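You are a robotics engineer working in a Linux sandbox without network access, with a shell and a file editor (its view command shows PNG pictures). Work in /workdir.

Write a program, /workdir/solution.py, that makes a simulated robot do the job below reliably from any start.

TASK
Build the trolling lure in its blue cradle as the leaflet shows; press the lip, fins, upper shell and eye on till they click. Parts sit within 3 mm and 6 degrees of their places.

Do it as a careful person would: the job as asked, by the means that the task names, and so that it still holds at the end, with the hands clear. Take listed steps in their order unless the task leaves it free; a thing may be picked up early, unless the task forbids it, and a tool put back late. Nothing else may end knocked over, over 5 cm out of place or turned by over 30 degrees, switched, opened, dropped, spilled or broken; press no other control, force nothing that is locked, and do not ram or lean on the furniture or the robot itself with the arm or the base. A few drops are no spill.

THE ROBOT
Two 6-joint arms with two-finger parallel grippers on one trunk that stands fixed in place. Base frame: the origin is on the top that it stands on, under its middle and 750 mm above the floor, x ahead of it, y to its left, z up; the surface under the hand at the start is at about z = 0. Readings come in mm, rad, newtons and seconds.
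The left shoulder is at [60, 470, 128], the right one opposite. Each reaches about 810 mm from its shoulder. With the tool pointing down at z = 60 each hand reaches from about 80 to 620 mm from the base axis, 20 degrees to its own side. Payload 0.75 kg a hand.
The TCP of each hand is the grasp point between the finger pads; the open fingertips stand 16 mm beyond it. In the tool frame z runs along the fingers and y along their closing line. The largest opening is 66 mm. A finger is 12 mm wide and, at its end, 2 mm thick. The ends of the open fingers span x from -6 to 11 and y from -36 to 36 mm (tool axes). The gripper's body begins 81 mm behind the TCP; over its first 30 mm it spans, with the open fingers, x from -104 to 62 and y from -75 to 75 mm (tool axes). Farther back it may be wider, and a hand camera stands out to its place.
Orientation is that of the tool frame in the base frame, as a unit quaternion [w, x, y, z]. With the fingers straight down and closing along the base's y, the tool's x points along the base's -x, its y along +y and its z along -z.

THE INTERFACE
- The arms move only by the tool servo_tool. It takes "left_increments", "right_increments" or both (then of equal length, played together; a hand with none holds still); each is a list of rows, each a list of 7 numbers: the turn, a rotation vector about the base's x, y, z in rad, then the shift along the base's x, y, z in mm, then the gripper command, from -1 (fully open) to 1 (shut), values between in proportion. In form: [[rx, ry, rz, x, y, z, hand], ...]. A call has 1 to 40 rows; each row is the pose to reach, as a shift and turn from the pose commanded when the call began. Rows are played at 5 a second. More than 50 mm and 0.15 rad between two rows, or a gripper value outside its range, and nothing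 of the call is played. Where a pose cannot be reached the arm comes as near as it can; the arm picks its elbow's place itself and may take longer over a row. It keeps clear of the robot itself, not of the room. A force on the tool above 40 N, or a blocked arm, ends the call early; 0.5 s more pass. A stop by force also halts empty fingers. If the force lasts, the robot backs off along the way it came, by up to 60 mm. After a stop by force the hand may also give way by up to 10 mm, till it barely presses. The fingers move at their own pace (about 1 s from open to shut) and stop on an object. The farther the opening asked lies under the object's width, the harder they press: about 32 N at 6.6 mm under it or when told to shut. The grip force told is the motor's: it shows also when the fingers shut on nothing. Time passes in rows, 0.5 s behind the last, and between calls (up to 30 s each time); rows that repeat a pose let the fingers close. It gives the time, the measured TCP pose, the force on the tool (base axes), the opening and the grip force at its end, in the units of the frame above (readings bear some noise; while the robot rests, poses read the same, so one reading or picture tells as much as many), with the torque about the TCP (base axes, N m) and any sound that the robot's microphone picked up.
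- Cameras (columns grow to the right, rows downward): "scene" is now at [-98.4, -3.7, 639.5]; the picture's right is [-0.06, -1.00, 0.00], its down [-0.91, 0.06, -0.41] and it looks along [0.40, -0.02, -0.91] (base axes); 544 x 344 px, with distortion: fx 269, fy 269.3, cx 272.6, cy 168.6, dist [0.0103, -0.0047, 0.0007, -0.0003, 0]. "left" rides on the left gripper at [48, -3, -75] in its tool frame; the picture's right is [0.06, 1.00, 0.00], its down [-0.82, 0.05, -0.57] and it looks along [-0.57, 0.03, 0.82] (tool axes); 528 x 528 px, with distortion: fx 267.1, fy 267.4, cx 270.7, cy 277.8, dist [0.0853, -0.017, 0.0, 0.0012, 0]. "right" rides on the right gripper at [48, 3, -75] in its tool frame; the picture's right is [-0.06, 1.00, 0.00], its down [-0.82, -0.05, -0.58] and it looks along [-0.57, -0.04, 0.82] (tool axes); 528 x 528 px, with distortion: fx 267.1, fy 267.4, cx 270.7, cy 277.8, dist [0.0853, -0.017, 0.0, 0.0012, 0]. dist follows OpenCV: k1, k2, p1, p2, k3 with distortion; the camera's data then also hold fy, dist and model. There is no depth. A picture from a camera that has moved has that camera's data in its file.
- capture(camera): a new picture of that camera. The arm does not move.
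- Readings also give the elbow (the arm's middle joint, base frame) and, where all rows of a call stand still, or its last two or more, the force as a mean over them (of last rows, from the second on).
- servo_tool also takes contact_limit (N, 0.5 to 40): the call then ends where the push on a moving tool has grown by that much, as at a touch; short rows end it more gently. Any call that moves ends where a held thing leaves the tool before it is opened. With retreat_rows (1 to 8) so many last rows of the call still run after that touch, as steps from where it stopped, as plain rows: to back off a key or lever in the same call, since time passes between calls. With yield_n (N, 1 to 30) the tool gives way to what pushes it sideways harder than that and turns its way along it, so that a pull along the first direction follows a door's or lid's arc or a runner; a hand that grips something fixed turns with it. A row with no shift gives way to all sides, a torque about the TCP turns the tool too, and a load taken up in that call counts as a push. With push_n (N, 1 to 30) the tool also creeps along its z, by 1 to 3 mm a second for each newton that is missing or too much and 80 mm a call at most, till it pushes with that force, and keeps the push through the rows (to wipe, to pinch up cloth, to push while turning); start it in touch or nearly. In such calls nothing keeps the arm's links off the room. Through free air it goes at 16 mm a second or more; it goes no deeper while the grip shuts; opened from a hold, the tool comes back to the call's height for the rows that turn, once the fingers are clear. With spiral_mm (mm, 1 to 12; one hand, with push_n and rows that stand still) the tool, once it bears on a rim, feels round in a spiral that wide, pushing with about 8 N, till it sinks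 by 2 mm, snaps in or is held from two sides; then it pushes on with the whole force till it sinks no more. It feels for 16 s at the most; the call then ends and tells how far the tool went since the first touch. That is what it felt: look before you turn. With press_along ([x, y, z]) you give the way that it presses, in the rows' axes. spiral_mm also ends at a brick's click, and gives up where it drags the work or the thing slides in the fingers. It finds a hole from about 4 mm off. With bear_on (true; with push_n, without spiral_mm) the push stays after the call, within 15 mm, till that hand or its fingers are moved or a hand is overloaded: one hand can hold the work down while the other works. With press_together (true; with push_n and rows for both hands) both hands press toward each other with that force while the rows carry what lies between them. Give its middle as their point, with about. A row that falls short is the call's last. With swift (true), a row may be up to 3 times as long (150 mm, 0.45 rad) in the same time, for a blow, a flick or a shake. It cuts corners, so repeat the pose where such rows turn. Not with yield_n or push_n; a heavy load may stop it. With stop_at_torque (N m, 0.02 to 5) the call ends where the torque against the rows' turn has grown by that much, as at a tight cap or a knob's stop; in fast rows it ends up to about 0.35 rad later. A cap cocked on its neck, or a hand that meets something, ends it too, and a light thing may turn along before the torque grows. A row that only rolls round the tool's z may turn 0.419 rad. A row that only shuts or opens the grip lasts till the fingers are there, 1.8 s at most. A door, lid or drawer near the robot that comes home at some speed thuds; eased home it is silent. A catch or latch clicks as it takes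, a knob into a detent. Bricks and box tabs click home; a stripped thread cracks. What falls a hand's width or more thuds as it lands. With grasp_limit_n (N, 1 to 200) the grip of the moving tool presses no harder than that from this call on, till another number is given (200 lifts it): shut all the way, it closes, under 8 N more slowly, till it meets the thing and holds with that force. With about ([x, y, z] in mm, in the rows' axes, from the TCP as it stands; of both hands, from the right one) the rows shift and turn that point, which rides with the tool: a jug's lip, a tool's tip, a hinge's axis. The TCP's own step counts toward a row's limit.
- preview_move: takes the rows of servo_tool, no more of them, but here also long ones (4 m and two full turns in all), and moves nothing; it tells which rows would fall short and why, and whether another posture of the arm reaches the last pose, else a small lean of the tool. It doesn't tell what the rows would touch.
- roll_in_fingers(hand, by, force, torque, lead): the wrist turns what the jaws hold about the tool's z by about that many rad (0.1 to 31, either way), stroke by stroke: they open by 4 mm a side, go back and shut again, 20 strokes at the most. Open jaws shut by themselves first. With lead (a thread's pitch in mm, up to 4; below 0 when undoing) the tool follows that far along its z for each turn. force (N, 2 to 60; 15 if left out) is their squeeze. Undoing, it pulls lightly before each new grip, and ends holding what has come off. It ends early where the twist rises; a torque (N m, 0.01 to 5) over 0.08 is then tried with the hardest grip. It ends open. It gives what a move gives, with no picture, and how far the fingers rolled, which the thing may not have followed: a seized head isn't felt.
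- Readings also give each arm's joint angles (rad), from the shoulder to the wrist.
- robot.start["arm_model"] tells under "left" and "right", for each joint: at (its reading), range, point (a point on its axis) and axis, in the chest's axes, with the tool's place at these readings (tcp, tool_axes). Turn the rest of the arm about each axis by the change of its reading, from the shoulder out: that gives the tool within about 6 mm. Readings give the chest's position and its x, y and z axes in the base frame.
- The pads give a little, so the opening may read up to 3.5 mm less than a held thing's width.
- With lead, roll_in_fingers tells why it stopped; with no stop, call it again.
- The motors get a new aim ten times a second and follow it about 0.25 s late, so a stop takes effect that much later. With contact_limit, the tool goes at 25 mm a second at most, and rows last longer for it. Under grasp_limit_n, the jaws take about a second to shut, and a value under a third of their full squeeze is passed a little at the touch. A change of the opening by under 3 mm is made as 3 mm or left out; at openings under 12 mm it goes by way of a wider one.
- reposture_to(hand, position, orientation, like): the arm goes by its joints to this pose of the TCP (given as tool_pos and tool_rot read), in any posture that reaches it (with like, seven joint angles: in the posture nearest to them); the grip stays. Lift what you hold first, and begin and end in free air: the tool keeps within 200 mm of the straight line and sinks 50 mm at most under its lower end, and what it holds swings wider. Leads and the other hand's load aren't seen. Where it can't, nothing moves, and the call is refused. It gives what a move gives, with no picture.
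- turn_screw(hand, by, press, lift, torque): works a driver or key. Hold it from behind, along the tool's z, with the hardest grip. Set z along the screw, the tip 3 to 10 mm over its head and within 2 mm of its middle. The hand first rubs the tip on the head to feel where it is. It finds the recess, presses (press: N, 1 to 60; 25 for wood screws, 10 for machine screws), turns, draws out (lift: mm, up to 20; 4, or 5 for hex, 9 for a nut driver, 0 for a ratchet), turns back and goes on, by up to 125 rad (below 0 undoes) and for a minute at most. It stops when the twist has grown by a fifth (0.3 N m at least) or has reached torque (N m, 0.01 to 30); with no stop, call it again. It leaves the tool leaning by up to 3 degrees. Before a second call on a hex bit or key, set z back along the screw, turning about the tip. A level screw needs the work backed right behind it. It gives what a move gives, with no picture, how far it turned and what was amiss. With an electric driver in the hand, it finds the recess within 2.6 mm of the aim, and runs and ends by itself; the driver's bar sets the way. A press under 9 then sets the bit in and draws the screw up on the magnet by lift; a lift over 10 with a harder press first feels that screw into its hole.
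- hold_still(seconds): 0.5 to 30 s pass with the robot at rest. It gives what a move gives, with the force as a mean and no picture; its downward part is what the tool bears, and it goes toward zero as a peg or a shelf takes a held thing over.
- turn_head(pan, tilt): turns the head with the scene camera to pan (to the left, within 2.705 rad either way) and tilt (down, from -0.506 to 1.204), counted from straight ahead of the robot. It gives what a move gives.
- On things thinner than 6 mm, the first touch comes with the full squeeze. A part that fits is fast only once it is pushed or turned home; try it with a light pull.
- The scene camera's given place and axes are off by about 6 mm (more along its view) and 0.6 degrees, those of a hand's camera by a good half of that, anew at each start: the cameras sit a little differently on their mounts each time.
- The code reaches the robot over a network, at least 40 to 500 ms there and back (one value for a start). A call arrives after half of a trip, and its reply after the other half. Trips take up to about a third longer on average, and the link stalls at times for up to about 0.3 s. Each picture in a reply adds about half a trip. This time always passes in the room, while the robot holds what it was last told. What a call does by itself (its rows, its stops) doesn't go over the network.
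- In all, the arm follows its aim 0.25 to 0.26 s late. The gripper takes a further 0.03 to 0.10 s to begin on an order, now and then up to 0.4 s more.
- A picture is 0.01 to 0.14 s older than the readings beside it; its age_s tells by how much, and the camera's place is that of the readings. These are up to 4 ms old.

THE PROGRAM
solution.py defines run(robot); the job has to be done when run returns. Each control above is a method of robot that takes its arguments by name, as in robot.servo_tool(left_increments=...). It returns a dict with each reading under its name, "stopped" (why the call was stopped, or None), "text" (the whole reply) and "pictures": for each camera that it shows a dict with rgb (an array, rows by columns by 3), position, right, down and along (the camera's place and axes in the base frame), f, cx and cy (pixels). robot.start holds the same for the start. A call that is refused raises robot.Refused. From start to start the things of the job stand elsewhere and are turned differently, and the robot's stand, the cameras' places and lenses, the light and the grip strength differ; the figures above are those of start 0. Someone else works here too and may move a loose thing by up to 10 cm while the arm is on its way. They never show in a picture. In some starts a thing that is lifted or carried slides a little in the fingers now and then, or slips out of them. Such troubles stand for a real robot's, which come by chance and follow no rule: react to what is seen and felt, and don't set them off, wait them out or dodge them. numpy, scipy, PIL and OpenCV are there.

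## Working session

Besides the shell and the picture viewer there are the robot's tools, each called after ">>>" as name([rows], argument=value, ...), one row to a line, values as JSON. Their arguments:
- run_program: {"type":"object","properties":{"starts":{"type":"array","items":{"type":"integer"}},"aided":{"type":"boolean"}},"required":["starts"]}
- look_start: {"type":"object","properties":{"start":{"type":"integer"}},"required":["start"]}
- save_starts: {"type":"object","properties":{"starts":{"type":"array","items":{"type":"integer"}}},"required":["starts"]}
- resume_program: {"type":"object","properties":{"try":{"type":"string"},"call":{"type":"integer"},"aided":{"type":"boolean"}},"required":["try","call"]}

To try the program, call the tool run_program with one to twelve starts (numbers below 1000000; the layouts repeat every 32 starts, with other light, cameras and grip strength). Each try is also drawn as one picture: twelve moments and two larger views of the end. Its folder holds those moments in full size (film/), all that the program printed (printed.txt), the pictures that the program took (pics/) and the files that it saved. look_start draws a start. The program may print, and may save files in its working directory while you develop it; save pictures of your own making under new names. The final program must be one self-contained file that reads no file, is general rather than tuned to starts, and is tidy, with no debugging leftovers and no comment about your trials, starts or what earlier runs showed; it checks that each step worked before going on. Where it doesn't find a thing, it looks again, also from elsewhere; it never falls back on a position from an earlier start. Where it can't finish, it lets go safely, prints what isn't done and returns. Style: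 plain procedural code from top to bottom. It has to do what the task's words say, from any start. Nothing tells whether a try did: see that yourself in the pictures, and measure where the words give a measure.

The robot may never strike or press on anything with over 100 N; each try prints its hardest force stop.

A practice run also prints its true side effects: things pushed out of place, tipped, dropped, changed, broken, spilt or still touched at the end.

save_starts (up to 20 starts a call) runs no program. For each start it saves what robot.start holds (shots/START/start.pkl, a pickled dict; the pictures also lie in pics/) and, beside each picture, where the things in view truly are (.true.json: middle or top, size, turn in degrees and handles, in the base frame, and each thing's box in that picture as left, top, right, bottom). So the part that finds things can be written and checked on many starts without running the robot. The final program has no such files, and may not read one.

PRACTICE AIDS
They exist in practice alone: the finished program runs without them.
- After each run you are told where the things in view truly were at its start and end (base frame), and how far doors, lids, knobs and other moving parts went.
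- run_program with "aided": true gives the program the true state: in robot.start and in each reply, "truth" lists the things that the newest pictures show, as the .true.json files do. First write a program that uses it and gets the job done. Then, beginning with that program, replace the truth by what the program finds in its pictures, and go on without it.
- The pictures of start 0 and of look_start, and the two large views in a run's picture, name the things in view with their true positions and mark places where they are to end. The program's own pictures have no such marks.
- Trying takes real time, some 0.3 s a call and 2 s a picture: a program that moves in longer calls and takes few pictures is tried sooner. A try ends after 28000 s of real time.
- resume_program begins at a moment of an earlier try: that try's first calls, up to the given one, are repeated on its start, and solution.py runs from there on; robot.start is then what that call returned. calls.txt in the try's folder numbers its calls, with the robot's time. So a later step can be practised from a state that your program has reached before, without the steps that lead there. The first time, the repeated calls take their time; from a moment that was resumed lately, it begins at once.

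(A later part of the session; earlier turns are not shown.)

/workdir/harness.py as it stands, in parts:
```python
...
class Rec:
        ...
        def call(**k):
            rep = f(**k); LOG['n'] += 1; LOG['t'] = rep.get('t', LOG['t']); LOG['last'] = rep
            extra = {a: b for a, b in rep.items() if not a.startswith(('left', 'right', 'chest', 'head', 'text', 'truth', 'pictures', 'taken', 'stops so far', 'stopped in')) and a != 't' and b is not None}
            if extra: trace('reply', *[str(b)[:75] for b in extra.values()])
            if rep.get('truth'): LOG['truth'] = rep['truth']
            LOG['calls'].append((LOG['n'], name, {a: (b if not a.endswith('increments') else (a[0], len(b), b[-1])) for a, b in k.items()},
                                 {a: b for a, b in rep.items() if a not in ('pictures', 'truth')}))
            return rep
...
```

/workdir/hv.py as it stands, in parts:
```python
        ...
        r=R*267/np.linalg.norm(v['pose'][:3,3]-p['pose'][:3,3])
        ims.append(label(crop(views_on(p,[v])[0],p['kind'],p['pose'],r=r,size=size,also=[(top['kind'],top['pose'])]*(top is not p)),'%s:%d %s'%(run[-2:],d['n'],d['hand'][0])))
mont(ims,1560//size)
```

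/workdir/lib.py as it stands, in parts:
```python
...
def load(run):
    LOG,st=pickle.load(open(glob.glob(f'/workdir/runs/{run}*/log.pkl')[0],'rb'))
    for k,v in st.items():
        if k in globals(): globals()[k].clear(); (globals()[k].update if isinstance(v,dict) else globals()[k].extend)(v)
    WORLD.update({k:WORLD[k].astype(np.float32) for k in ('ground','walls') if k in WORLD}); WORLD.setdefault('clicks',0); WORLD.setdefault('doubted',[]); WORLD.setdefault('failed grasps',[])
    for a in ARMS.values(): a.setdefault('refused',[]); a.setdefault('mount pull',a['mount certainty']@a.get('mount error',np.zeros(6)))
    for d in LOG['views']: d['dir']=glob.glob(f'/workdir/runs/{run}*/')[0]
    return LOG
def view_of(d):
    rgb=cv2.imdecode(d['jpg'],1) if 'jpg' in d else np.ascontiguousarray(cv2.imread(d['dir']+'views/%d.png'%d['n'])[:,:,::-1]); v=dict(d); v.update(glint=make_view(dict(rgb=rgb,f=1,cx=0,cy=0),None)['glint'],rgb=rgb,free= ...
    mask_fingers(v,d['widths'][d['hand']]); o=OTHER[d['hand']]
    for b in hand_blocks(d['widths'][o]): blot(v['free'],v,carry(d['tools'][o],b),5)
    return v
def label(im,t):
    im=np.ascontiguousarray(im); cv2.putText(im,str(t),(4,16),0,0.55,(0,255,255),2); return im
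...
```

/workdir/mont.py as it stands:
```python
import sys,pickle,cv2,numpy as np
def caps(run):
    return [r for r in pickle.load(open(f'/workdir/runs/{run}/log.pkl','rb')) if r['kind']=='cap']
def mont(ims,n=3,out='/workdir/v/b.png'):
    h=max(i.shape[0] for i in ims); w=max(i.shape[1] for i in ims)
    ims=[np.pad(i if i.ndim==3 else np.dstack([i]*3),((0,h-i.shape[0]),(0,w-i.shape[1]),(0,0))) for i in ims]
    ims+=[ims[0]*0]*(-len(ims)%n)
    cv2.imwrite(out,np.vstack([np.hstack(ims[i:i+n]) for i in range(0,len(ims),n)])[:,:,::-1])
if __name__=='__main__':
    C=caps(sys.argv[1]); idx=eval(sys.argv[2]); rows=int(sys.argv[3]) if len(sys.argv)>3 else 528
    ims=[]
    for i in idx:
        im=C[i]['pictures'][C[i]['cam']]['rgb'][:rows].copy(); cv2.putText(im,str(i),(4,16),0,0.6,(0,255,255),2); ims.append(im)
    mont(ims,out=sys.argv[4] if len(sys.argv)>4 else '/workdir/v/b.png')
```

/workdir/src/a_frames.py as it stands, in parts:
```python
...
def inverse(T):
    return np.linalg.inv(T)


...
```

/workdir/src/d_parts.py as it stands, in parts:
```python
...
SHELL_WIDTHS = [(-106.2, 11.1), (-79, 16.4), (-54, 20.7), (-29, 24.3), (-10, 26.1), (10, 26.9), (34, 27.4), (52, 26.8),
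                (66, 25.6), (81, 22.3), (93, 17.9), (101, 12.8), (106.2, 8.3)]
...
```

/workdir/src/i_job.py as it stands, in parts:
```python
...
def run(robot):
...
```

>>> run_program(starts=[32,34,35,39,41,43,44,45,46,47,69,72], aided=true)

```text
start 32: the program ran to its end; ended at 1683 s after 1018 calls; force stops 0; side effects: none; picture: runs/024_start32/film.png
truly, at the start (base frame, mm): lower lure shell middle [318.0, 79.0, 24.0], turned -90.0 degrees; lead ballast weight middle [79.0, 189.0, 21.0], turned -161.0 degrees; lead ballast weight middle [77.0, 232.0, 21.0], turned 12.0 degrees; brass ballast weight middle [266.0, 190.0, 20.0], turned 122.0 degrees; brass ballast weight middle [257.0, 248.0, 20.0], turned -20.0 degrees; rattle ball middle [246.0, 99.0, 16.0], turned -28.0 degrees; rattle ball middle [275.0, -48.0, 16.0], turned -9.0 degrees; hook swivel middle [240.0, 38.0, 23.0], turned -90.0 degrees; hook swivel middle [240.0, -24.0, 23.0], turned -90.0 degrees; hook swivel middle [240.0, -86.0, 23.0], turned -90.0 degrees; diving lip middle [205.0, -220.0, 26.0], turned 158.0 degrees; tail fin middle [74.0, -274.0, 12.0], turned 28.0 degrees; back fin middle [239.0, -281.0, 22.0], turned -172.0 degrees; belly fin middle [52.0, -129.0, 4.0], turned 143.0 degrees; upper lure shell middle [318.0, -190.0, 30.0], turned -90.0 degrees; lure eye middle [193.0, -399.0, 7.0], turned 156.0 degrees
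truly, at the end (base frame, mm): lower lure shell middle [146.0, -48.0, 34.0], turned -90.0 degrees; hook swivel middle [148.0, 54.0, 44.0], turned 90.0 degrees; diving lip middle [121.0, 54.0, 44.0], turned -90.0 degrees; tail fin middle [146.0, -162.0, 44.0], turned -90.0 degrees; back fin middle [174.0, -75.0, 44.0], turned -90.0 degrees; belly fin middle [127.0, -130.0, 44.0], turned -91.0 degrees; upper lure shell middle [146.0, -48.0, 54.0], turned -90.0 degrees; lure eye middle [151.0, 32.0, 62.0], turned 48.0 degrees; steel parts dish middle [479.0, 550.0, 21.0], turned 90.0 degrees; lure work board middle [218.0, -50.0, 15.0], turned -90.0 degrees; leaflet middle [488.0, -50.0, 133.0], turned -90.0 degrees; lure cradle middle [146.0, -47.0, 26.0], turned -90.0 degrees; paint box middle [299.0, -740.0, 8.0], turned -175.0 degrees
missing {}
calls 1018 pics 228 sim t 1683 real 2198 cpu 162

start 34: the program ran to its end; ended at 2235 s after 1410 calls; force stops 0; side effects: none; picture: runs/024_start34/film.png
truly, at the start (base frame, mm): lower lure shell middle [318.0, 129.0, 24.0], turned -90.0 degrees; lead ballast weight middle [86.0, 285.0, 21.0], turned -32.0 degrees; lead ballast weight middle [191.0, 165.0, 21.0], turned 180.0 degrees; brass ballast weight middle [149.0, 322.0, 10.0], turned 98.0 degrees; brass ballast weight middle [131.0, 280.0, 20.0], turned -166.0 degrees; rattle ball middle [266.0, 328.0, 6.0], turned -143.0 degrees; rattle ball middle [268.0, 201.0, 16.0], turned -90.0 degrees; rattle ball middle [212.0, 100.0, 16.0], turned 168.0 degrees; hook swivel middle [240.0, 88.0, 23.0], turned -90.0 degrees; hook swivel middle [240.0, 26.0, 23.0], turned -90.0 degrees; hook swivel middle [240.0, -36.0, 23.0],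 turned -90.0 degrees; diving lip middle [246.0, -133.0, 31.0], turned -130.0 degrees; tail fin middle [53.0, -229.0, 9.0], turned -10.0 degrees; back fin middle [195.0, -262.0, 24.0], turned -173.0 degrees; belly fin middle [170.0, -158.0, 14.0], turned -79.0 degrees; upper lure shell middle [318.0, -140.0, 30.0], turned -90.0 degrees
truly, at the end (base frame, mm): lower lure shell middle [146.0, 2.0, 34.0], turned -90.0 degrees; hook swivel middle [123.0, 66.0, 44.0], turned 180.0 degrees; hook swivel middle [148.0, 104.0, 44.0], turned 90.0 degrees; diving lip middle [121.0, 104.0, 44.0], turned -90.0 degrees; tail fin middle [146.0, -112.0, 44.0], turned -89.0 degrees; back fin middle [174.0, -25.0, 44.0], turned -90.0 degrees; belly fin middle [127.0, -79.0, 44.0], turned -91.0 degrees; upper lure shell middle [146.0, 2.0, 54.0], turned -90.0 degrees; lure eye middle [151.0, 82.0, 62.0], turned -92.0 degrees; leaflet middle [494.0, 95.0, 133.0], turned -89.0 degrees; paint box middle [299.0, -690.0, 8.0], turned -175.0 degrees; steel parts dish middle [479.0, 600.0, 21.0], turned 90.0 degrees; lure work board middle [218.0, 0.0, 15.0], turned -90.0 degrees; lure cradle middle [146.0, 3.0, 26.0], turned -90.0 degrees; tall glass middle [501.0, -701.0, 75.0], turned 90.0 degrees
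missing {}
RECHECK [('ball', 0)]; calls 1410 pics 343 sim t 2235 real 2587 cpu 141

start 35: the program ran to its end; ended at 1661 s after 1056 calls; force stops 0; side effects: none; picture: runs/024_start35/film.png
truly, at the start (base frame, mm): lower lure shell middle [418.0, 129.0, 24.0], turned -90.0 degrees; lead ballast weight middle [239.0, 266.0, 21.0], turned -90.0 degrees; lead ballast weight middle [166.0, 194.0, 11.0], turned 41.0 degrees; brass ballast weight middle [353.0, 268.0, 20.0], turned 116.0 degrees; brass ballast weight middle [194.0, 236.0, 20.0], turned -23.0 degrees; rattle ball middle [326.0, 220.0, 24.0], turned -90.0 degrees; rattle ball middle [349.0, 169.0, 16.0], turned -19.0 degrees; hook swivel middle [340.0, 88.0, 23.0], turned -90.0 degrees; hook swivel middle [340.0, 26.0, 23.0], turned -90.0 degrees; hook swivel middle [340.0, -36.0, 23.0], turned -90.0 degrees; diving lip middle [346.0, -133.0, 31.0], turned -130.0 degrees; tail fin middle [221.0, -272.0, 24.0], turned 144.0 degrees; back fin middle [312.0, -307.0, 14.0], turned 81.0 degrees; belly fin middle [164.0, -141.0, 9.0], turned -128.0 degrees; upper lure shell middle [418.0, -140.0, 30.0], turned -90.0 degrees; lure eye middle [399.0, -277.0, 17.0], turned 70.0 degrees
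truly, at the end (base frame, mm): lower lure shell middle [246.0, 2.0, 34.0], turned -90.0 degrees; hook swivel middle [247.0, 104.0, 44.0], turned 90.0 degrees; hook swivel middle [223.0, 66.0, 44.0], turned 180.0 degrees; diving lip middle [221.0, 104.0, 44.0], turned -90.0 degrees; tail fin middle [246.0, -112.0, 44.0], turned -91.0 degrees; back fin middle [274.0, -25.0, 44.0], turned -90.0 degrees; belly fin middle [227.0, -79.0, 44.0], turned -90.0 degrees; upper lure shell middle [246.0, 2.0, 54.0], turned -90.0 degrees; lure eye middle [251.0, 82.0, 62.0], turned -56.0 degrees; paint box middle [399.0, -690.0, 8.0], turned -175.0 degrees; lure cradle middle [246.0, 3.0, 26.0], turned -90.0 degrees; lure work board middle [318.0, 0.0, 15.0], turned -90.0 degrees; steel parts dish middle [579.0, 600.0, 21.0], turned 90.0 degrees
missing {}
calls 1056 pics 232 sim t 1661 real 2122 cpu 113

start 39: the program ran to its end; ended at 1905 s after 1049 calls; force stops 0; side effects: none; picture: runs/024_start39/film.png
truly, at the start (base frame, mm): lower lure shell middle [468.0, 179.0, 24.0], turned -90.0 degrees; lead ballast weight middle [233.0, 255.0, 21.0], turned 38.0 degrees; lead ballast weight middle [421.0, 321.0, 21.0], turned 51.0 degrees; brass ballast weight middle [225.0, 100.0, 20.0], turned -31.0 degrees; brass ballast weight middle [532.0, 287.0, 5.0], turned -91.0 degrees; rattle ball middle [470.0, 321.0, 16.0], turned -44.0 degrees; rattle ball middle [391.0, 240.0, 16.0], turned -169.0 degrees; rattle ball middle [389.0, 185.0, 16.0], turned 31.0 degrees; hook swivel middle [390.0, 138.0, 23.0], turned -90.0 degrees; hook swivel middle [390.0, 76.0, 23.0], turned -90.0 degrees; hook swivel middle [390.0, 14.0, 23.0], turned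 -90.0 degrees; diving lip middle [348.0, -160.0, 26.0], turned 107.0 degrees; tail fin middle [208.0, -22.0, 9.0], turned -9.0 degrees; back fin middle [467.0, -248.0, 14.0], turned 40.0 degrees; belly fin middle [253.0, -210.0, 23.0], turned 104.0 degrees; upper lure shell middle [468.0, -90.0, 30.0], turned -90.0 degrees
truly, at the end (base frame, mm): lower lure shell middle [296.0, 51.0, 34.0], turned -90.0 degrees; hook swivel middle [298.0, 153.0, 44.0], turned 90.0 degrees; hook swivel middle [273.0, 115.0, 44.0], turned -180.0 degrees; diving lip middle [271.0, 153.0, 44.0], turned -89.0 degrees; tail fin middle [295.0, -63.0, 44.0], turned -92.0 degrees; back fin middle [324.0, 24.0, 44.0], turned -90.0 degrees; belly fin middle [277.0, -31.0, 44.0], turned -90.0 degrees; upper lure shell middle [296.0, 51.0, 54.0], turned -90.0 degrees; lure eye middle [301.0, 131.0, 62.0], turned 141.0 degrees; lure cradle middle [296.0, 52.0, 26.0], turned -90.0 degrees; paint box middle [449.0, -640.0, 8.0], turned -175.0 degrees; lure work board middle [368.0, 50.0, 15.0], turned -90.0 degrees; art brush middle [634.0, -638.0, 126.0], turned 140.0 degrees
missing {}
calls 1049 pics 226 sim t 1905 real 2349 cpu 126

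start 41: the program ran to its end; ended at 1944 s after 1116 calls; force stops 0; side effects: none; picture: runs/024_start41/film.png
truly, at the start (base frame, mm): lower lure shell middle [318.0, 179.0, 24.0], turned -90.0 degrees; lead ballast weight middle [129.0, 236.0, 21.0], turned -1.0 degrees; lead ballast weight middle [64.0, 147.0, 11.0], turned 1.0 degrees; brass ballast weight middle [220.0, 370.0, 5.0], turned -1.0 degrees; brass ballast weight middle [133.0, 338.0, 20.0], turned -13.0 degrees; rattle ball middle [320.0, 355.0, 16.0], turned -62.0 degrees; hook swivel middle [240.0, 138.0, 23.0], turned -90.0 degrees; hook swivel middle [240.0, 76.0, 23.0], turned -90.0 degrees; hook swivel middle [240.0, 14.0, 23.0], turned -90.0 degrees; diving lip middle [223.0, -120.0, 26.0], turned 72.0 degrees; tail fin middle [97.0, -223.0, 19.0], turned 79.0 degrees; back fin middle [208.0, -311.0, 4.0], turned -53.0 degrees; belly fin middle [137.0, -126.0, 14.0], turned 51.0 degrees; upper lure shell middle [318.0, -90.0, 30.0], turned -90.0 degrees; lure eye middle [237.0, -206.0, 17.0], turned 94.0 degrees; leaflet middle [491.0, 14.0, 133.0], turned -89.0 degrees
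truly, at the end (base frame, mm): lower lure shell middle [146.0, 51.0, 34.0], turned -90.0 degrees; hook swivel middle [123.0, 115.0, 44.0], turned -179.0 degrees; hook swivel middle [148.0, 153.0, 44.0], turned 90.0 degrees; diving lip middle [121.0, 153.0, 44.0], turned -90.0 degrees; tail fin middle [146.0, -63.0, 44.0], turned -91.0 degrees; back fin middle [174.0, 24.0, 44.0], turned -90.0 degrees; belly fin middle [127.0, -30.0, 44.0], turned -90.0 degrees; upper lure shell middle [146.0, 51.0, 54.0], turned -90.0 degrees; lure eye middle [151.0, 131.0, 62.0], turned -121.0 degrees; paint box middle [299.0, -640.0, 8.0], turned -175.0 degrees; art brush middle [495.0, -631.0, 126.0], turned 108.0 degrees; lure work board middle [218.0, 50.0, 15.0], turned -90.0 degrees; lure cradle middle [146.0, 53.0, 26.0], turned -90.0 degrees; steel parts dish middle [479.0, 650.0, 21.0], turned 90.0 degrees; tall glass middle [501.0, -651.0, 75.0], turned 90.0 degrees; leaflet middle [491.0, 14.0, 133.0], turned -89.0 degrees
missing {}
calls 1116 pics 251 sim t 1944 real 2314 cpu 124

start 43: the program ran to its end; ended at 1754 s after 1086 calls; force stops 0; side effects: none; picture: runs/024_start43/film.png
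truly, at the start (base frame, mm): lower lure shell middle [468.0, 29.0, 24.0], turned -90.0 degrees; lead ballast weight middle [455.0, 167.0, 21.0], turned -162.0 degrees; lead ballast weight middle [350.0, 86.0, 21.0], turned -12.0 degrees; brass ballast weight middle [368.0, 227.0, 10.0], turned 32.0 degrees; brass ballast weight middle [375.0, 196.0, 20.0], turned -72.0 degrees; rattle ball middle [376.0, 120.0, 24.0], turned -90.0 degrees; rattle ball middle [395.0, 79.0, 16.0], turned 115.0 degrees; hook swivel middle [390.0, -12.0, 23.0], turned -90.0 degrees; hook swivel middle [390.0, -74.0, 23.0], turned -90.0 degrees; hook swivel middle [390.0, -136.0, 23.0], turned -90.0 degrees; diving lip middle [378.0, -250.0, 26.0], turned -151.0 degrees; tail fin middle [216.0, -275.0, 9.0], turned 78.0 degrees; back fin middle [345.0, -452.0, 4.0], turned -75.0 degrees; belly fin middle [331.0, -311.0, 14.0], turned -42.0 degrees; upper lure shell middle [468.0, -240.0, 30.0], turned -90.0 degrees; lure eye middle [385.0, -371.0, 17.0], turned 50.0 degrees
truly, at the end (base frame, mm): lower lure shell middle [296.0, -98.0, 34.0], turned -90.0 degrees; hook swivel middle [279.0, -150.0, 44.0], turned 180.0 degrees; hook swivel middle [273.0, -34.0, 44.0], turned 180.0 degrees; hook swivel middle [298.0, 4.0, 44.0], turned 90.0 degrees; diving lip middle [271.0, 4.0, 44.0], turned -90.0 degrees; tail fin middle [296.0, -212.0, 44.0], turned -89.0 degrees; back fin middle [324.0, -125.0, 44.0], turned -89.0 degrees; belly fin middle [277.0, -180.0, 44.0], turned -90.0 degrees; upper lure shell middle [296.0, -98.0, 54.0], turned -90.0 degrees; lure eye middle [301.0, -18.0, 62.0], turned -89.0 degrees; lure cradle middle [296.0, -97.0, 26.0], turned -90.0 degrees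; lure work board middle [368.0, -100.0, 15.0], turned -90.0 degrees; steel parts dish middle [629.0, 500.0, 21.0], turned 90.0 degrees
missing {}
calls 1086 pics 231 sim t 1754 real 2234 cpu 122

start 44: the program ran to its end; ended at 529 s after 288 calls; force stops 0; side effects: none; picture: runs/024_start44/film.png
truly, at the start (base frame, mm): lower lure shell middle [418.0, 79.0, 24.0], turned -90.0 degrees; lead ballast weight middle [322.0, 280.0, 11.0], turned 21.0 degrees; lead ballast weight middle [338.0, 235.0, 21.0], turned -151.0 degrees; brass ballast weight middle [384.0, 211.0, 20.0], turned -16.0 degrees; brass ballast weight middle [294.0, 195.0, 20.0], turned 8.0 degrees; rattle ball middle [234.0, 138.0, 16.0], turned -5.0 degrees; rattle ball middle [368.0, 167.0, 16.0], turned 78.0 degrees; rattle ball middle [370.0, -32.0, 16.0], turned 28.0 degrees; hook swivel middle [340.0, 38.0, 23.0], turned -90.0 degrees; hook swivel middle [340.0, -24.0, 23.0], turned -90.0 degrees; hook swivel middle [340.0, -86.0, 23.0], turned -90.0 degrees; diving lip middle [346.0, -183.0, 31.0], turned -130.0 degrees; tail fin middle [213.0, -307.0, 24.0], turned -90.0 degrees; back fin middle [341.0, -391.0, 4.0], turned 50.0 degrees; belly fin middle [157.0, -145.0, 8.0], turned -95.0 degrees; upper lure shell middle [418.0, -190.0, 30.0], turned -90.0 degrees
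truly, at the end (base frame, mm): lower lure shell middle [239.0, -38.0, 46.0], turned -106.0 degrees; lead ballast weight middle [322.0, 280.0, 11.0], turned 21.0 degrees; lead ballast weight middle [338.0, 235.0, 21.0], turned -151.0 degrees; brass ballast weight middle [384.0, 211.0, 20.0], turned -16.0 degrees; brass ballast weight middle [294.0, 195.0, 20.0], turned 8.0 degrees; diving lip middle [346.0, -183.0, 31.0], turned -130.0 degrees; tail fin middle [213.0, -307.0, 24.0], turned -90.0 degrees; back fin middle [341.0, -391.0, 4.0], turned 50.0 degrees; belly fin middle [155.0, -145.0, 8.0], turned -95.0 degrees; upper lure shell middle [418.0, -190.0, 30.0], turned -90.0 degrees; steel parts dish middle [579.0, 550.0, 21.0], turned 90.0 degrees; paint box middle [399.0, -740.0, 8.0], turned -175.0 degrees; art brush middle [595.0, -731.0, 126.0], turned 108.0 degrees; art brush middle [584.0, -737.0, 126.0], turned 140.0 degrees; art brush middle [579.0, -754.0, 126.0], turned -172.0 degrees; tall glass middle [601.0, -751.0, 75.0], turned 90.0 degrees
missing {}
lower shell FAILED; calls 288 pics 97 sim t 529 real 699 cpu 82

start 45: the program ran to its end; ended at 1537 s after 848 calls; force stops 0; side effects: none; picture: runs/024_start45/film.png
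truly, at the start (base frame, mm): lower lure shell middle [368.0, 129.0, 24.0], turned -90.0 degrees; lead ballast weight middle [314.0, 237.0, 21.0], turned -151.0 degrees; lead ballast weight middle [270.0, 250.0, 21.0], turned 74.0 degrees; brass ballast weight middle [272.0, 307.0, 20.0], turned -163.0 degrees; brass ballast weight middle [210.0, 319.0, 10.0], turned 164.0 degrees; rattle ball middle [275.0, 131.0, 16.0], turned -91.0 degrees; rattle ball middle [259.0, 44.0, 16.0], turned -151.0 degrees; hook swivel middle [290.0, 88.0, 23.0], turned -90.0 degrees; hook swivel middle [290.0, 26.0, 23.0], turned -90.0 degrees; hook swivel middle [290.0, -36.0, 23.0], turned -90.0 degrees; diving lip middle [278.0, -87.0, 12.0], turned 9.0 degrees; tail fin middle [163.0, -257.0, 24.0], turned -90.0 degrees; back fin middle [238.0, -261.0, 24.0], turned -90.0 degrees; belly fin middle [175.0, -176.0, 14.0], turned -66.0 degrees; upper lure shell middle [368.0, -140.0, 30.0], turned -90.0 degrees; lure eye middle [267.0, -349.0, 7.0], turned -123.0 degrees
truly, at the end (base frame, mm): lower lure shell middle [196.0, 2.0, 34.0], turned -90.0 degrees; hook swivel middle [173.0, 66.0, 44.0], turned 179.0 degrees; hook swivel middle [198.0, 103.0, 44.0], turned 89.0 degrees; diving lip middle [278.0, -87.0, 12.0], turned 9.0 degrees; tail fin middle [196.0, -112.0, 44.0], turned -89.0 degrees; back fin middle [224.0, -25.0, 44.0], turned -90.0 degrees; belly fin middle [177.0, -80.0, 44.0], turned -91.0 degrees; upper lure shell middle [196.0, 2.0, 54.0], turned -90.0 degrees; lure eye middle [201.0, 82.0, 62.0], turned -76.0 degrees; paint box middle [349.0, -690.0, 8.0], turned -175.0 degrees; steel parts dish middle [529.0, 600.0, 21.0], turned 90.0 degrees;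 lure cradle middle [196.0, 3.0, 26.0], turned -90.0 degrees; lure work board middle [268.0, 0.0, 15.0], turned -90.0 degrees; leaflet middle [538.0, -59.0, 133.0], turned -88.0 degrees
missing {}
lip FAILED; calls 848 pics 212 sim t 1537 real 1842 cpu 112

start 46: the program ran to its end; ended at 1827 s after 1096 calls; force stops 0; side effects: none; picture: runs/024_start46/film.png
truly, at the start (base frame, mm): lower lure shell middle [318.0, 129.0, 24.0], turned -90.0 degrees; lead ballast weight middle [99.0, 239.0, 21.0], turned -161.0 degrees; lead ballast weight middle [191.0, 292.0, 21.0], turned 26.0 degrees; brass ballast weight middle [252.0, 284.0, 20.0], turned 167.0 degrees; brass ballast weight middle [283.0, 304.0, 20.0], turned -131.0 degrees; rattle ball middle [293.0, 187.0, 16.0], turned -167.0 degrees; rattle ball middle [268.0, 131.0, 16.0], turned -41.0 degrees; hook swivel middle [240.0, 88.0, 23.0], turned -90.0 degrees; hook swivel middle [240.0, 26.0, 23.0], turned -90.0 degrees; hook swivel middle [240.0, -36.0, 23.0], turned -90.0 degrees; diving lip middle [247.0, -142.0, 26.0], turned 141.0 degrees; tail fin middle [161.0, -263.0, 19.0], turned 178.0 degrees; back fin middle [192.0, -358.0, 4.0], turned -16.0 degrees; belly fin middle [63.0, -172.0, 9.0], turned -139.0 degrees; upper lure shell middle [318.0, -140.0, 30.0], turned -90.0 degrees; lure eye middle [270.0, -333.0, 7.0], turned 124.0 degrees
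truly, at the end (base frame, mm): lower lure shell middle [146.0, 2.0, 34.0], turned -90.0 degrees; hook swivel middle [123.0, 67.0, 44.0], turned -180.0 degrees; hook swivel middle [148.0, 104.0, 44.0], turned 91.0 degrees; diving lip middle [121.0, 104.0, 44.0], turned -90.0 degrees; tail fin middle [146.0, -112.0, 44.0], turned -90.0 degrees; back fin middle [174.0, -25.0, 44.0], turned -90.0 degrees; belly fin middle [127.0, -79.0, 44.0], turned -91.0 degrees; upper lure shell middle [146.0, 2.0, 54.0], turned -90.0 degrees; lure eye middle [151.0, 82.0, 62.0], turned -168.0 degrees; steel parts dish middle [479.0, 600.0, 21.0], turned 90.0 degrees; paint box middle [299.0, -690.0, 8.0], turned -175.0 degrees; art brush middle [484.0, -687.0, 126.0], turned 140.0 degrees; art brush middle [495.0, -681.0, 126.0], turned 108.0 degrees; art brush middle [479.0, -704.0, 126.0], turned -172.0 degrees; lure work board middle [218.0, 0.0, 15.0], turned -90.0 degrees; lure cradle middle [146.0, 3.0, 26.0], turned -90.0 degrees
missing {'ball': 1}
calls 1096 pics 244 sim t 1827 real 2281 cpu 117

start 47: the program ran to its end; ended at 2238 s after 1210 calls; force stops 0; side effects: none; picture: runs/024_start47/film.png
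truly, at the start (base frame, mm): lower lure shell middle [318.0, 179.0, 24.0], turned -90.0 degrees; lead ballast weight middle [78.0, 272.0, 21.0], turned -22.0 degrees; lead ballast weight middle [81.0, 54.0, 21.0], turned 11.0 degrees; brass ballast weight middle [78.0, 167.0, 20.0], turned 57.0 degrees; rattle ball middle [224.0, 187.0, 16.0], turned -115.0 degrees; hook swivel middle [240.0, 138.0, 23.0], turned -90.0 degrees; hook swivel middle [240.0, 76.0, 23.0], turned -90.0 degrees; hook swivel middle [240.0, 14.0, 23.0], turned -90.0 degrees; diving lip middle [246.0, -83.0, 31.0], turned -130.0 degrees; tail fin middle [152.0, -166.0, 21.0], turned 100.0 degrees; back fin middle [216.0, -298.0, 4.0], turned -69.0 degrees; belly fin middle [48.0, -79.0, 4.0], turned 163.0 degrees; upper lure shell middle [318.0, -90.0, 30.0], turned -90.0 degrees; lure eye middle [305.0, -243.0, 17.0], turned -74.0 degrees; lure work board middle [218.0, 50.0, 15.0], turned -90.0 degrees; leaflet middle [484.0, 56.0, 133.0], turned -92.0 degrees
truly, at the end (base frame, mm): lower lure shell middle [146.0, 52.0, 34.0], turned -90.0 degrees; hook swivel middle [124.0, 116.0, 44.0], turned -180.0 degrees; hook swivel middle [129.0, 0.0, 44.0], turned 180.0 degrees; diving lip middle [121.0, 154.0, 44.0], turned -89.0 degrees; tail fin middle [146.0, -62.0, 44.0], turned -90.0 degrees; back fin middle [174.0, 25.0, 44.0], turned -90.0 degrees; belly fin middle [127.0, -30.0, 44.0], turned -91.0 degrees; upper lure shell middle [146.0, 51.0, 55.0], turned -91.0 degrees; lure eye middle [152.0, 131.0, 63.0], turned 94.0 degrees; paint box middle [299.0, -640.0, 8.0], turned -175.0 degrees; art brush middle [484.0, -638.0, 126.0], turned 140.0 degrees; art brush middle [479.0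, -655.0, 126.0], turned -172.0 degrees; lure work board middle [218.0, 50.0, 15.0], turned -90.0 degrees; lure cradle middle [146.0, 53.0, 26.0], turned -90.0 degrees; leaflet middle [484.0, 56.0, 133.0], turned -92.0 degrees; tall glass middle [501.0, -651.0, 75.0], turned 90.0 degrees
missing {}
upper shell FAILED; calls 1210 pics 292 sim t 2238 real 2594 cpu 133

start 69: the program ran to its end; ended at 1827 s after 946 calls; force stops 0; side effects: none; picture: runs/024_start69/film.png
truly, at the start (base frame, mm): lower lure shell middle [318.0, 179.0, 24.0], turned -90.0 degrees; lead ballast weight middle [65.0, 103.0, 11.0], turned -116.0 degrees; lead ballast weight middle [117.0, 211.0, 21.0], turned 63.0 degrees; brass ballast weight middle [96.0, 306.0, 20.0], turned 59.0 degrees; rattle ball middle [270.0, 334.0, 16.0], turned 9.0 degrees; rattle ball middle [370.0, 277.0, 6.0], turned -43.0 degrees; rattle ball middle [245.0, 232.0, 16.0], turned -5.0 degrees; hook swivel middle [240.0, 138.0, 23.0], turned -90.0 degrees; hook swivel middle [240.0, 76.0, 23.0], turned -90.0 degrees; hook swivel middle [240.0, 14.0, 23.0], turned -90.0 degrees; diving lip middle [246.0, -83.0, 31.0], turned -130.0 degrees; tail fin middle [66.0, -146.0, 10.0], turned 52.0 degrees; back fin middle [191.0, -281.0, 7.0], turned -63.0 degrees; belly fin middle [172.0, -174.0, 14.0], turned 115.0 degrees; upper lure shell middle [318.0, -90.0, 30.0], turned -90.0 degrees; lure eye middle [193.0, -96.0, 17.0], turned -141.0 degrees
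truly, at the end (base frame, mm): lower lure shell middle [146.0, 51.0, 34.0], turned -90.0 degrees; hook swivel middle [148.0, 153.0, 44.0], turned 89.0 degrees; hook swivel middle [123.0, 115.0, 44.0], turned 180.0 degrees; diving lip middle [121.0, 153.0, 44.0], turned -90.0 degrees; tail fin middle [146.0, -63.0, 44.0], turned -90.0 degrees; back fin middle [174.0, 24.0, 44.0], turned -89.0 degrees; belly fin middle [127.0, -30.0, 44.0], turned -91.0 degrees; upper lure shell middle [146.0, 51.0, 54.0], turned -90.0 degrees; lure eye middle [151.0, 131.0, 62.0], turned -76.0 degrees; paint box middle [299.0, -640.0, 8.0], turned -175.0 degrees; lure work board middle [218.0, 50.0, 15.0], turned -90.0 degrees; lure cradle middle [146.0, 53.0, 26.0], turned -90.0 degrees; tall glass middle [501.0, -651.0, 75.0], turned 90.0 degrees; leaflet middle [491.0, 40.0, 133.0], turned -88.0 degrees; steel parts dish middle [479.0, 650.0, 21.0], turned 90.0 degrees
missing {}
calls 946 pics 207 sim t 1827 real 2197 cpu 107

start 72: the program ran to its end; ended at 1529 s after 926 calls; force stops 0; side effects: none; picture: runs/024_start72/film.png
truly, at the start (base frame, mm): lower lure shell middle [418.0, 29.0, 24.0], turned -90.0 degrees; lead ballast weight middle [177.0, -19.0, 21.0], turned 94.0 degrees; lead ballast weight middle [326.0, 151.0, 21.0], turned -52.0 degrees; brass ballast weight middle [151.0, 174.0, 5.0], turned -88.0 degrees; brass ballast weight middle [304.0, 203.0, 20.0], turned 92.0 degrees; rattle ball middle [294.0, 58.0, 16.0], turned -91.0 degrees; rattle ball middle [346.0, 63.0, 16.0], turned -72.0 degrees; rattle ball middle [364.0, 93.0, 16.0], turned 115.0 degrees; hook swivel middle [340.0, -12.0, 23.0], turned -90.0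 degrees; hook swivel middle [340.0, -74.0, 23.0], turned -90.0 degrees; hook swivel middle [340.0, -136.0, 23.0], turned -90.0 degrees; diving lip middle [332.0, -220.0, 29.0], turned -94.0 degrees; tail fin middle [213.0, -357.0, 24.0], turned -90.0 degrees; back fin middle [305.0, -399.0, 14.0], turned 62.0 degrees; belly fin middle [220.0, -280.0, 14.0], turned 44.0 degrees; upper lure shell middle [418.0, -240.0, 30.0], turned -90.0 degrees
truly, at the end (base frame, mm): lower lure shell middle [246.0, -98.0, 34.0], turned -90.0 degrees; hook swivel middle [229.0, -150.0, 44.0], turned 180.0 degrees; hook swivel middle [223.0, -35.0, 44.0], turned -179.0 degrees; hook swivel middle [248.0, 4.0, 44.0], turned 90.0 degrees; diving lip middle [221.0, 4.0, 44.0], turned -90.0 degrees; tail fin middle [246.0, -212.0, 44.0], turned -89.0 degrees; back fin middle [273.0, -125.0, 44.0], turned -90.0 degrees; belly fin middle [227.0, -179.0, 44.0], turned -92.0 degrees; upper lure shell middle [246.0, -98.0, 54.0], turned -90.0 degrees; lure eye middle [251.0, -18.0, 62.0], turned 6.0 degrees; lure cradle middle [246.0, -97.0, 26.0], turned -90.0 degrees; lure work board middle [318.0, -100.0, 15.0], turned -90.0 degrees; steel parts dish middle [579.0, 500.0, 21.0], turned 90.0 degrees
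missing {}
calls 926 pics 208 sim t 1529 real 1915 cpu 112
```

```bash
cd /workdir; cat runs/024*/errors.txt 2>/dev/null | tail -5; grep -h " reach " runs/024*/trace.txt | awk '{printf "%s/%s/%s ", $4,$5,$NF}'; echo; python3 sm.py 024 . odd | cut -c1-330; python3 sm.py 024 swivel | grep -o "T.*" | awk -F, '{printf "%s ",$NF}'
```

```text
0.21/0.36/0.20 0.03/0.07/0.20 -0.30/-0.32/0.19 0.39/0.34/0.19 -0.23/-0.14/0.20 -0.21/-0.29/0.19 -0.22/-0.17/0.19 0.27/0.26/0.19 0.56/0.60/0.19 0.15/0.06/0.19 0.13/0.10/0.20 0.03/-0.13/0.19 0.15/0.18/0.20 0.23/0.04/0.19 0.07/-0.06/0.20 -0.33/-0.21/0.19 0.04/0.03/0.19 -0.02/-0.06/0.19 0.26/0.30/0.20 0.00/-0.12/0.19 -0.09/-0.42/0.19 0.22/0.41/0.20 0.25/0.36/0.18 0.51/0.45/0.20 
32 345 ball 1: R0.6 w10.2@365 mmmm h3.4 s.87 T-60,34,44,-80,11
32 533 swivel 2: Lr13. c.03 SSS Linf S R2.4 w8.5@581 mmmm h-0.2 s.53 T-89,-50,44,-180,2
32 625 lip 0: R2.0 w1.8@643 mmm h5.9 <stoppedinrow3(> f0.7 p15 <snap> p18 T-97,104,44,-90,0
32 683 belly fin 0: Rr49. w7.6@706 {down [ 1.7 -0.3 0.3] r[ 0.4 -0.1 -0.2] [-0.5 } S Rr38. w7.6@742 {down [1.2 0.4 1.1] r[ 0.1 -0.9 -0.4] [-1.9 -1} S R0.7 w7.6@772 mmm h0.9 p18 <snap> p21 T-91,-79,44,-91,0
32 855 tail fin 0: R0.3 w8.0@871 mm h4.6 <stoppedinrow3(> f1.1 p21 <snap> p24 T-72,-111,44,-90,0
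32 907 upper shell 0: s.59 s.59 s.58 s.77 s.18 s.54 s.46 s.66 s.75 s.62 s.42 R0.0 w51.9@939 mm h1.4 p21 <snap> p24 T-72,2,54,-90,0
34 514 swivel 2: R1.5 w8.5@535 mmmm h-0.4 s.55 T-89,-50,44,179,0
34 576 lip 0: R3.0 w1.8@592 mmmm h1.8 p24 s.63 POKE1.6 p30 s.38 POKE1.0 p30 s.46 {unclicked } L2.6 w1.8@710 mm h1.2 p15 <snap> p18 T-97,104,44,-90,0
34 875 upper shell 0: s.48 s.57 s.57 s.43 s.43 s.23 s.21 SSSSSSSS {strayed ball@[-111. 60.9 27.7] s0.35 [-50.2 -1.8} s.12 s.38 s.70 s.14 s.46 s.73 Linf SSS Linf SSSSSSSSSSSS R0.3 w52.4@1208 mm h8.4 <stoppedinrow3(> f5.7 p24 s.33 POKE2.0 p30 s.72 POKE-0.1 p30 s.73 {unclicked } R0.2 w52.4@1297 mmmm h3.9 p24 s.68 POKE-0.5 p27 <snap
35 755 upper shell 0: s.12 s.39 s.60 s.58 s.57 s.58 s.46 s.77 s.04 s.40 s.00 s.87 s.77 R0.5 w52.5@802 mmmm h5.4 p24 s.69 POKE0.1 p21 <snap> p24 T-72,1,54,-90,0
35 876 eye 0: R2.3 w12.5@888 mmm h2.5 p24 s.35 POKE2.5 p30 s.33 POKE2.5 p30 s.38 {unclicked } L0.3 w12.5@993 mmmm h0.9 p24 s.58 POKE0.7 p15 <snap> p18 T-67,82,62,-56,0
39 234 brass 1: Lr16. w9.6@250 {down [-0.9 1.8 -1.2] r[ 0.5 -0.2 -0.2] [-3.2 } L0.1 w9.6@281 mm h2.6 s.45 T-79,-28,44,-107,180
39 349 ball 1: L0.6 w10.2@371 mmm h3.5 s.32 T-62,37,44,151,2
39 572 lip 0: L5.0 w1.8@594 mm h1.9 p24 s.64 POKE0.2 p30 s.68 POKE0.5 p30 s.65 {unclicked } L3.1 w1.8@679 mmm h7.1 <stoppedinrow3(> f0.0 p12 <snap> p15 T-97,104,44,-89,0
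39 713 belly fin 0: R1.3 c.22 S R1.7 w7.6@745 mmm h1.4 p24 s.73 POKE1.4 p15 <snap> p18 T-91,-80,44,-90,0
39 842 tail fin 0: R0.1 w7.6@862 mm h1.4 p24 s.71 POKE0.8 p18 <snap> p21 T-72,-113,44,-92,0
39 980 eye 0: R4.2 w12.4@995 mm h0.9 p24 s.51 POKE1.5 p27 <snap> p30 T-67,81,62,141,0
41 86 lower shell 0: L0.8 <stoppedinrow9(> w20.5@99 S L1.8 w52.6@120 mmmmm h3.4 T-72,2,34,-90,0
41 294 brass 1: L11. w19.6@307 Lr25. w9.5@329 {down [-2. 2. -1.1] r[ 0.6 -0.2 -0. ] [-0.6 -1} S L4.9 w9.5@363 mm h1.6 s.57 T-79,-27,44,62,0
41 660 belly fin 0: R0.7 w7.4@675 mm h4.4 <stoppedinrow3(> f1.6 p24 s.40 POKE1.2 p30 s.52 POKE1.0 p30 s.56 {unclicked } R0.7 w8.0@753 mm h1.7 p24 s.67 POKE0.6 p21 <snap> p24 T-91,-79,44,-90,0
41 800 back fin 0: R1.0 w7.4@812 <stoppedinrow5(> {LOST back fin@[ 20.3 -273.8 99.5] s0.67} S R1.8 w7.4@834 mm h1.7 p24 s.54 POKE1.0 p18 <snap> p21 T-44,-26,44,-90,0
41 875 tail fin 0: R1.0 w7.4@892 mm h2.3 p24 s.73 POKE0.8 p21 <snap> p24 T-72,-112,44,-91,0
41 996 eye 0: R3.2 c.24 SSS Rr34. w12.3@1035 {down [-0.1 -1.9 -1. ] r[-0.1 0.3 -0.4] [ 0.1 } Rr29. w12.3@1064 <stoppedinrow6(> {down [-0.4 -2.4 27.8] r[ 0.5 -0.5 -0.2] [-0.2} S L0.9 w12.5@1090 mm h1.3 p12 <snap> p15 T-67,81,62,-121,0
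43 86 lower shell 0: L3.4 w51.8@109 mmmmmmmmmmmmmmm h6.1 {reseat } {reseat } T-72,1,34,-90,0
43 885 tail fin 0: R0.8 w7.6@902 mmm h2.3 p24 s.71 POKE0.7 p21 <snap> p24 T-72,-111,44,-89,0
43 951 upper shell 0: s.87 s.52 s.44 s.54 s.45 s.46 s.45 s.87 s.73 s.74 R0.0 w52.5@978 mm h2.1 p24 s.62 POKE-0.7 p21 <snap> p24 T-72,2,54,-90,0
43 1024 eye 0: R0.4 w12.5@1039 mm h1.2 p24 s.56 POKE0.8 p15 <snap> p18 T-67,82,62,-89,0
44 88 lower shell 0: L1.3 w51.8@108 mmmmm <stoppedinrow4(> {LOST lower shell@[-68.1 -0.8 97.4] s0.90} SSSSSSSSSSSS
45 546 lip 0: Linf Linf Linf Linf Linf Linf Linf Linf Linf Linf Linf Linf
46 379 ball 2: S L8.3 w10.1@449 mm h3.1 s.86 T-62,11,44,59,141
46 613 lip 0: R3.2 w1.7@629 mmm h6.9 <stoppedinrow3(> f0.8 p24 s.66 POKE0.6 p30 s.44 POKE1.1 p30 s.38 {unclicked } L3.1 w1.7@747 mm h7.6 <stoppedinrow3(> f1.0 p15 <snap> p18 T-97,104,44,-90,0
46 878 tail fin 0: R0.3 w7.6@893 mm h4.6 <[0.7,0.7,-1.0]> f3.5 mm h1.8 p24 s.72 POKE1.3 p21 <snap> p24 T-72,-111,44,-90,0
46 961 upper shell 0: s.53 s.47 s.57 s.51 s.47 s.11 s.65 s.68 s.14 s.47 s.71 s.36 R0.3 w52.4@1001 mmmm h2.0 p21 <snap> p24 T-72,2,54,-90,0
47 89 lower shell 0: L0.8 w51.9@109 <stoppedinrow4(> {LOST lower shell@[101.5 126.6 75.9] s0.93} S L0.9 w51.9@129 mmmmm h0.6 T-72,2,34,-90,0
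47 432 ball 2: L2.5 w10.3@444 mm h3.8 s.33 T-60,11,44,83,100
47 508 swivel 1: L1.3 w8.6@524 mmmm h0.8 s.64 T-95,66,44,-180,0
47 787 upper shell 0: s.59 s.46 s.50 s.49 s.43 s.80 s.46 s.57 s.82 s.91 R0.8 w52.4@809 {LOST upper shell@[-71.2 2.3 79.6] s0.73} SSSSSSSSSSSS
47 955 eye 0: R1.3 w12.5@969 mm h6.6 <[0.3,-1.7,-2.8> f4.1 mm h5.2 <[1.4,-1.2,-1.4> f3.8 mm h5.1 <[0.0,-2.4,0.0]> f5.0 mmmm h4.7 <stoppedinrow3(> f3.2 {down [-1.7 -1.8 0.1] r[-0. -0.1 0.2] [-1.6 -2} L1.0 w12.5@1096 mmmm h5.0 <[-0.2,-0.2,-5.> f-0.2 p24 {reseat } s.00 s.53 POKE1.0 p18 <snap> p21 {reseat } TNone-72,2,34,-90,0
69 562 lip 0: L2.4 w1.8@584 mm h6.8 <stoppedinrow3(> f-0.1 T-97,104,44,-90,0
69 756 upper shell 0: s.62 s.51 s.56 s.53 s.58 s.78 s.85 s.89 s.21 s.87 s.79 R0.8 w52.9@788 mm h1.1 p21 <snap> p24 T-72,1,54,-90,0
69 815 eye 0: L1.2 w0.0@838 S Rr21. w12.4@870 {down [-2.5 -1.6 -1.2] r[-0.4 0.4 0.2] [-3.2 -} S L0.4 w12.4@903 mm h1.0 p24 s.41 POKE0.5 p18 <snap> p21 T-67,81,62,-76,0
72 84 lower shell 0: L2.7 w51.9@99 mmmm h2.8 T-72,3,34,-90,0
72 200 lead 1: L0.8 w0.0@217 S L0.8 w11.4@239 mm h1.9 s.80 T-83,18,44,59,0
72 651 belly fin 0: R0.8 w7.5@663 mm h1.8 p24 s.66 POKE0.7 p21 <snap> p24 T-91,-79,44,-92,0
72 867 eye 0: R0.1 w12.3@888 mm h5.5 <stoppedinrow3(> f1.6 p18 <snap> p21 T-67,82,62,6,0
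0 0 2 0 6 0 0 0 0 0 0 0 0 0 0 0 0 0 0 0 0 0 0 1 0 0 0 0 0 0 0 0 0 
```

```bash
cd /workdir; sed -n '/=====/,$p' runs/024_start44/trace.txt | grep -v "rested" | head -32 | cut -c1-130; grep -A22 "===== upper" runs/024_start47/trace.txt | tail -10 | cut -c1-130; cat > vw.py <<'E'
# vw.py size run.start:call[:count] ... whole pictures
exec(open('lib.py').read())
size=int(sys.argv[1]); ims=[]
for a in sys.argv[2:]:
    run,n,*c=a.split(':'); L=load(run.replace('.','_start')); V=[d for d in L['views'] if d['n']>=int(n)][:int(c[0] if c else 1)]
    for d in V: ims.append(label(cv2.resize((255*(view_of(d)['rgb']/255.)**.75).astype(np.uint8),(size,size),interpolation=cv2.INTER_AREA),'%s:%d %s'%(run[-2:],d['n'],d['hand'][0])))
mont(ims,1560//size)
E
python3 vw.py 260 024.44:112:2 024.44:140:4 024.47:812:6
```

```text
88 ===== lower shell 0
88 MARK lower shell0 195
88 plan left lower shell@[100.1 129. 24.5] s0.90 False 1.33
94 confirm lower shell@[100.1 129. 24.5] s0.90 lower shell@[100.1 129. 24.5] s0.90
106 at left [-0.2 -0.3 -0.1] r[-1.2 -0.6 -0.2] lean 9 1.05
107 shut 51.80
108 lifted 51.80
112 watch right 1534 149 [-0.01 0.77 -0.64] 0.77
116 held [-1.8 -0.1 3.2] r[ 0.1 -15.9 -0.4] 0.79
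116 miss [ 1.1 0.9 -9.1] r[-15.4 0.2 -0.3]
127 held [-1.2 0. 2.2] r[ -0.2 -10.1 -0.4] 0.81
127 miss [-0. 0.2 2.4] r[-8.4 0.8 0.2]
138 held [-1.6 -0.1 1.7] r[ -0.9 -10.2 -0.5] 0.82
138 miss [-0.3 -0.2 2.2] r[-8.7 0.5 0.4]
151 held [-2.1 0.2 1.7] r[ -1.2 -10.4 -0.1] 0.81
151 miss [-0.3 0.6 1.3] r[-9.2 0.1 0.2]
161 held [-0.4 0. 0.1] r[-0.6 -1.2 -0.6] 0.79
161 miss [-0.3 -0.3 0.3] r[-9.9 -0.3 0.3]
172 reply stopped in row 4 (left hand): the held thing left the tool; the commanded p
172 LOST lower shell@[-68.1 -0.8 97.4] s0.90
182 search lower shell 2 False {'lower shell': 1}
182 search lower shell 2 True {'lower shell': 1}
192 search lower shell 6 False {'lower shell': 1}
192 search lower shell 6 True {'lower shell': 1}
197 search lower shell 2 False {'lower shell': 1}
197 search lower shell 2 True {'lower shell': 1}
207 search lower shell 6 False {'lower shell': 1}
207 search lower shell 6 True {'lower shell': 1}
248 search lower shell 26 False {'lower shell': 1}
248 search lower shell 26 True {'lower shell': 1}
288 search lower shell 46 False {'lower shell': 1}
288 search lower shell 46 True {'lower shell': 1}
803 confirm upper shell@[ 100.2 -140. 29.7] s0.73 upper shell@[ 100. -140.1 29.8] s0.74
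803 rested [-0. 0.1 -0.2] r[0.2 0.8 0.1] 0.73 0.74
807 at right [-0.5 -0.2 -0.8] r[-0.2 -0.5 0.1] lean 10 0.58
808 shut 52.40
809 lifted 52.40
812 LOST upper shell@[-71.2 2.3 79.6] s0.73
822 search upper shell 2 False {'upper shell': 1}
822 search upper shell 2 True {'upper shell': 1}
836 search upper shell 6 False {'upper shell': 1}
836 search upper shell 6 True {'upper shell': 1}
```

View /workdir/v/b.png

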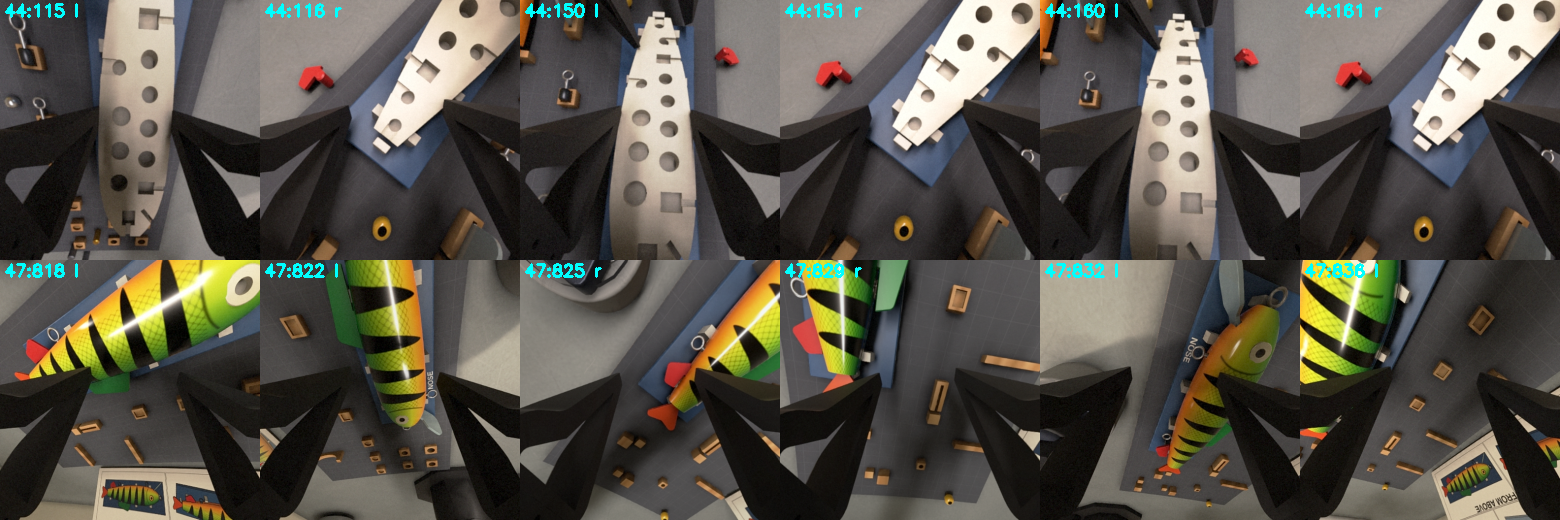

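```bash
cd /workdir; cat > ta.py <<'E'
exec(open('lib.py').read())
import re
y=np.arange(-106,106,.5); w=np.interp(y,*np.transpose(SHELL_WIDTHS)); print('com',(y*w*w).sum()/(w*w).sum(),(y*w).sum()/w.sum())
for kind in ('lower shell','upper shell'):
  o=[]
  for f in sorted(glob.glob('runs/02[34]_start*')):
    L=load(f[5:]); prev=None; seq=[]
    for d in L['views']:
        p=[p for p in d['parts'] if p['hand'] and p['kind']==kind]
        if p and d['hand']=='left':
            G=inverse(p[0]['in hand']); seq.append((G[1,3],G[2,3],np.degrees(np.arctan2(G[1,2],-G[2,2])),np.degrees(np.arcsin(p[0]['pose'][2,1]))))
    if seq:
        s=np.array(seq); o.append((round(s[0,0]/10),round(s[0,2]/10),'%s y%.0f z%.0f lean %s'%(f[7]+':'+f[-2:],s[0,0],s[0,1],s[:6,2].round().astype(int))))
  print(kind); print('\n'.join(x[2] for x in sorted(o)))
E
python3 ta.py | tr '\n' ';' | sed 's/lean //g; s/  */ /g'
```

```text
com 9.417812960399173 5.112322280114015;lower shell;3:32 y7 z-6 [-11 -11 -11 -11];3:38 y7 z-6 [-11 -11];3:40 y8 z-7 [-10 -10];3:43 y7 z-7 [-11 -22 -33 -45 -57];4:32 y6 z-5 [-10 -10 -10];4:43 y8 z-6 [ -9 -19 -29 -40 -51 -59];4:44 y8 z-7 [ -9 -25 -35 -46 -56];4:72 y7 z-6 [-10 -10 -10 -10];3:33 y8 z-5 [-1 -1];3:34 y8 z-6 [-1 0];3:35 y9 z-6 [-1 -1];3:36 y8 z-6 [-1 -1];3:37 y10 z-7 [0 0];3:39 y8 z-5 [-1 -1 -1 -1 -1];3:41 y8 z-7 [-1 -1 -1 -1 -1];3:45 y8 z-6 [-1 -1];4:34 y7 z-6 [0 0];4:35 y7 z-6 [0 0];4:39 y8 z-7 [0 0];4:45 y7 z-6 [0 0];4:46 y7 z-7 [0 0];4:47 y9 z-5 [0 0 0 0 0];4:69 y8 z-7 [0 0];4:41 y36 z-6 [ 0 -3 -3 -3 -3];upper shell;3:32 y30 z1 [0 0 0];3:38 y30 z2 [-1 -1 -1];3:40 y30 z2 [-1 -1];3:43 y30 z2 [0 0];4:32 y30 z3 [-1 0];4:43 y30 z1 [0 0];4:72 y29 z1 [-1 -1 -1];3:33 y31 z2 [10 11];3:34 y31 z2 [11 10 10];3:35 y31 z2 [10 10 10 7 5 3];3:36 y31 z2 [11 11 11];3:37 y31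 z2 [11 11 11 11];3:41 y30 z2 [11 11 11 10 10];3:45 y30 z3 [11 11 11];4:34 y32 z2 [ 9 9 10 10 10 10];4:35 y31 z2 [10 10 9 9];4:41 y31 z2 [9 9];4:45 y31 z3 [10 10];4:46 y32 z2 [9 9 9 9];4:69 y31 z1 [10 10];3:39 y31 z2 [21 23];4:39 y31 z2 [19 19];
```

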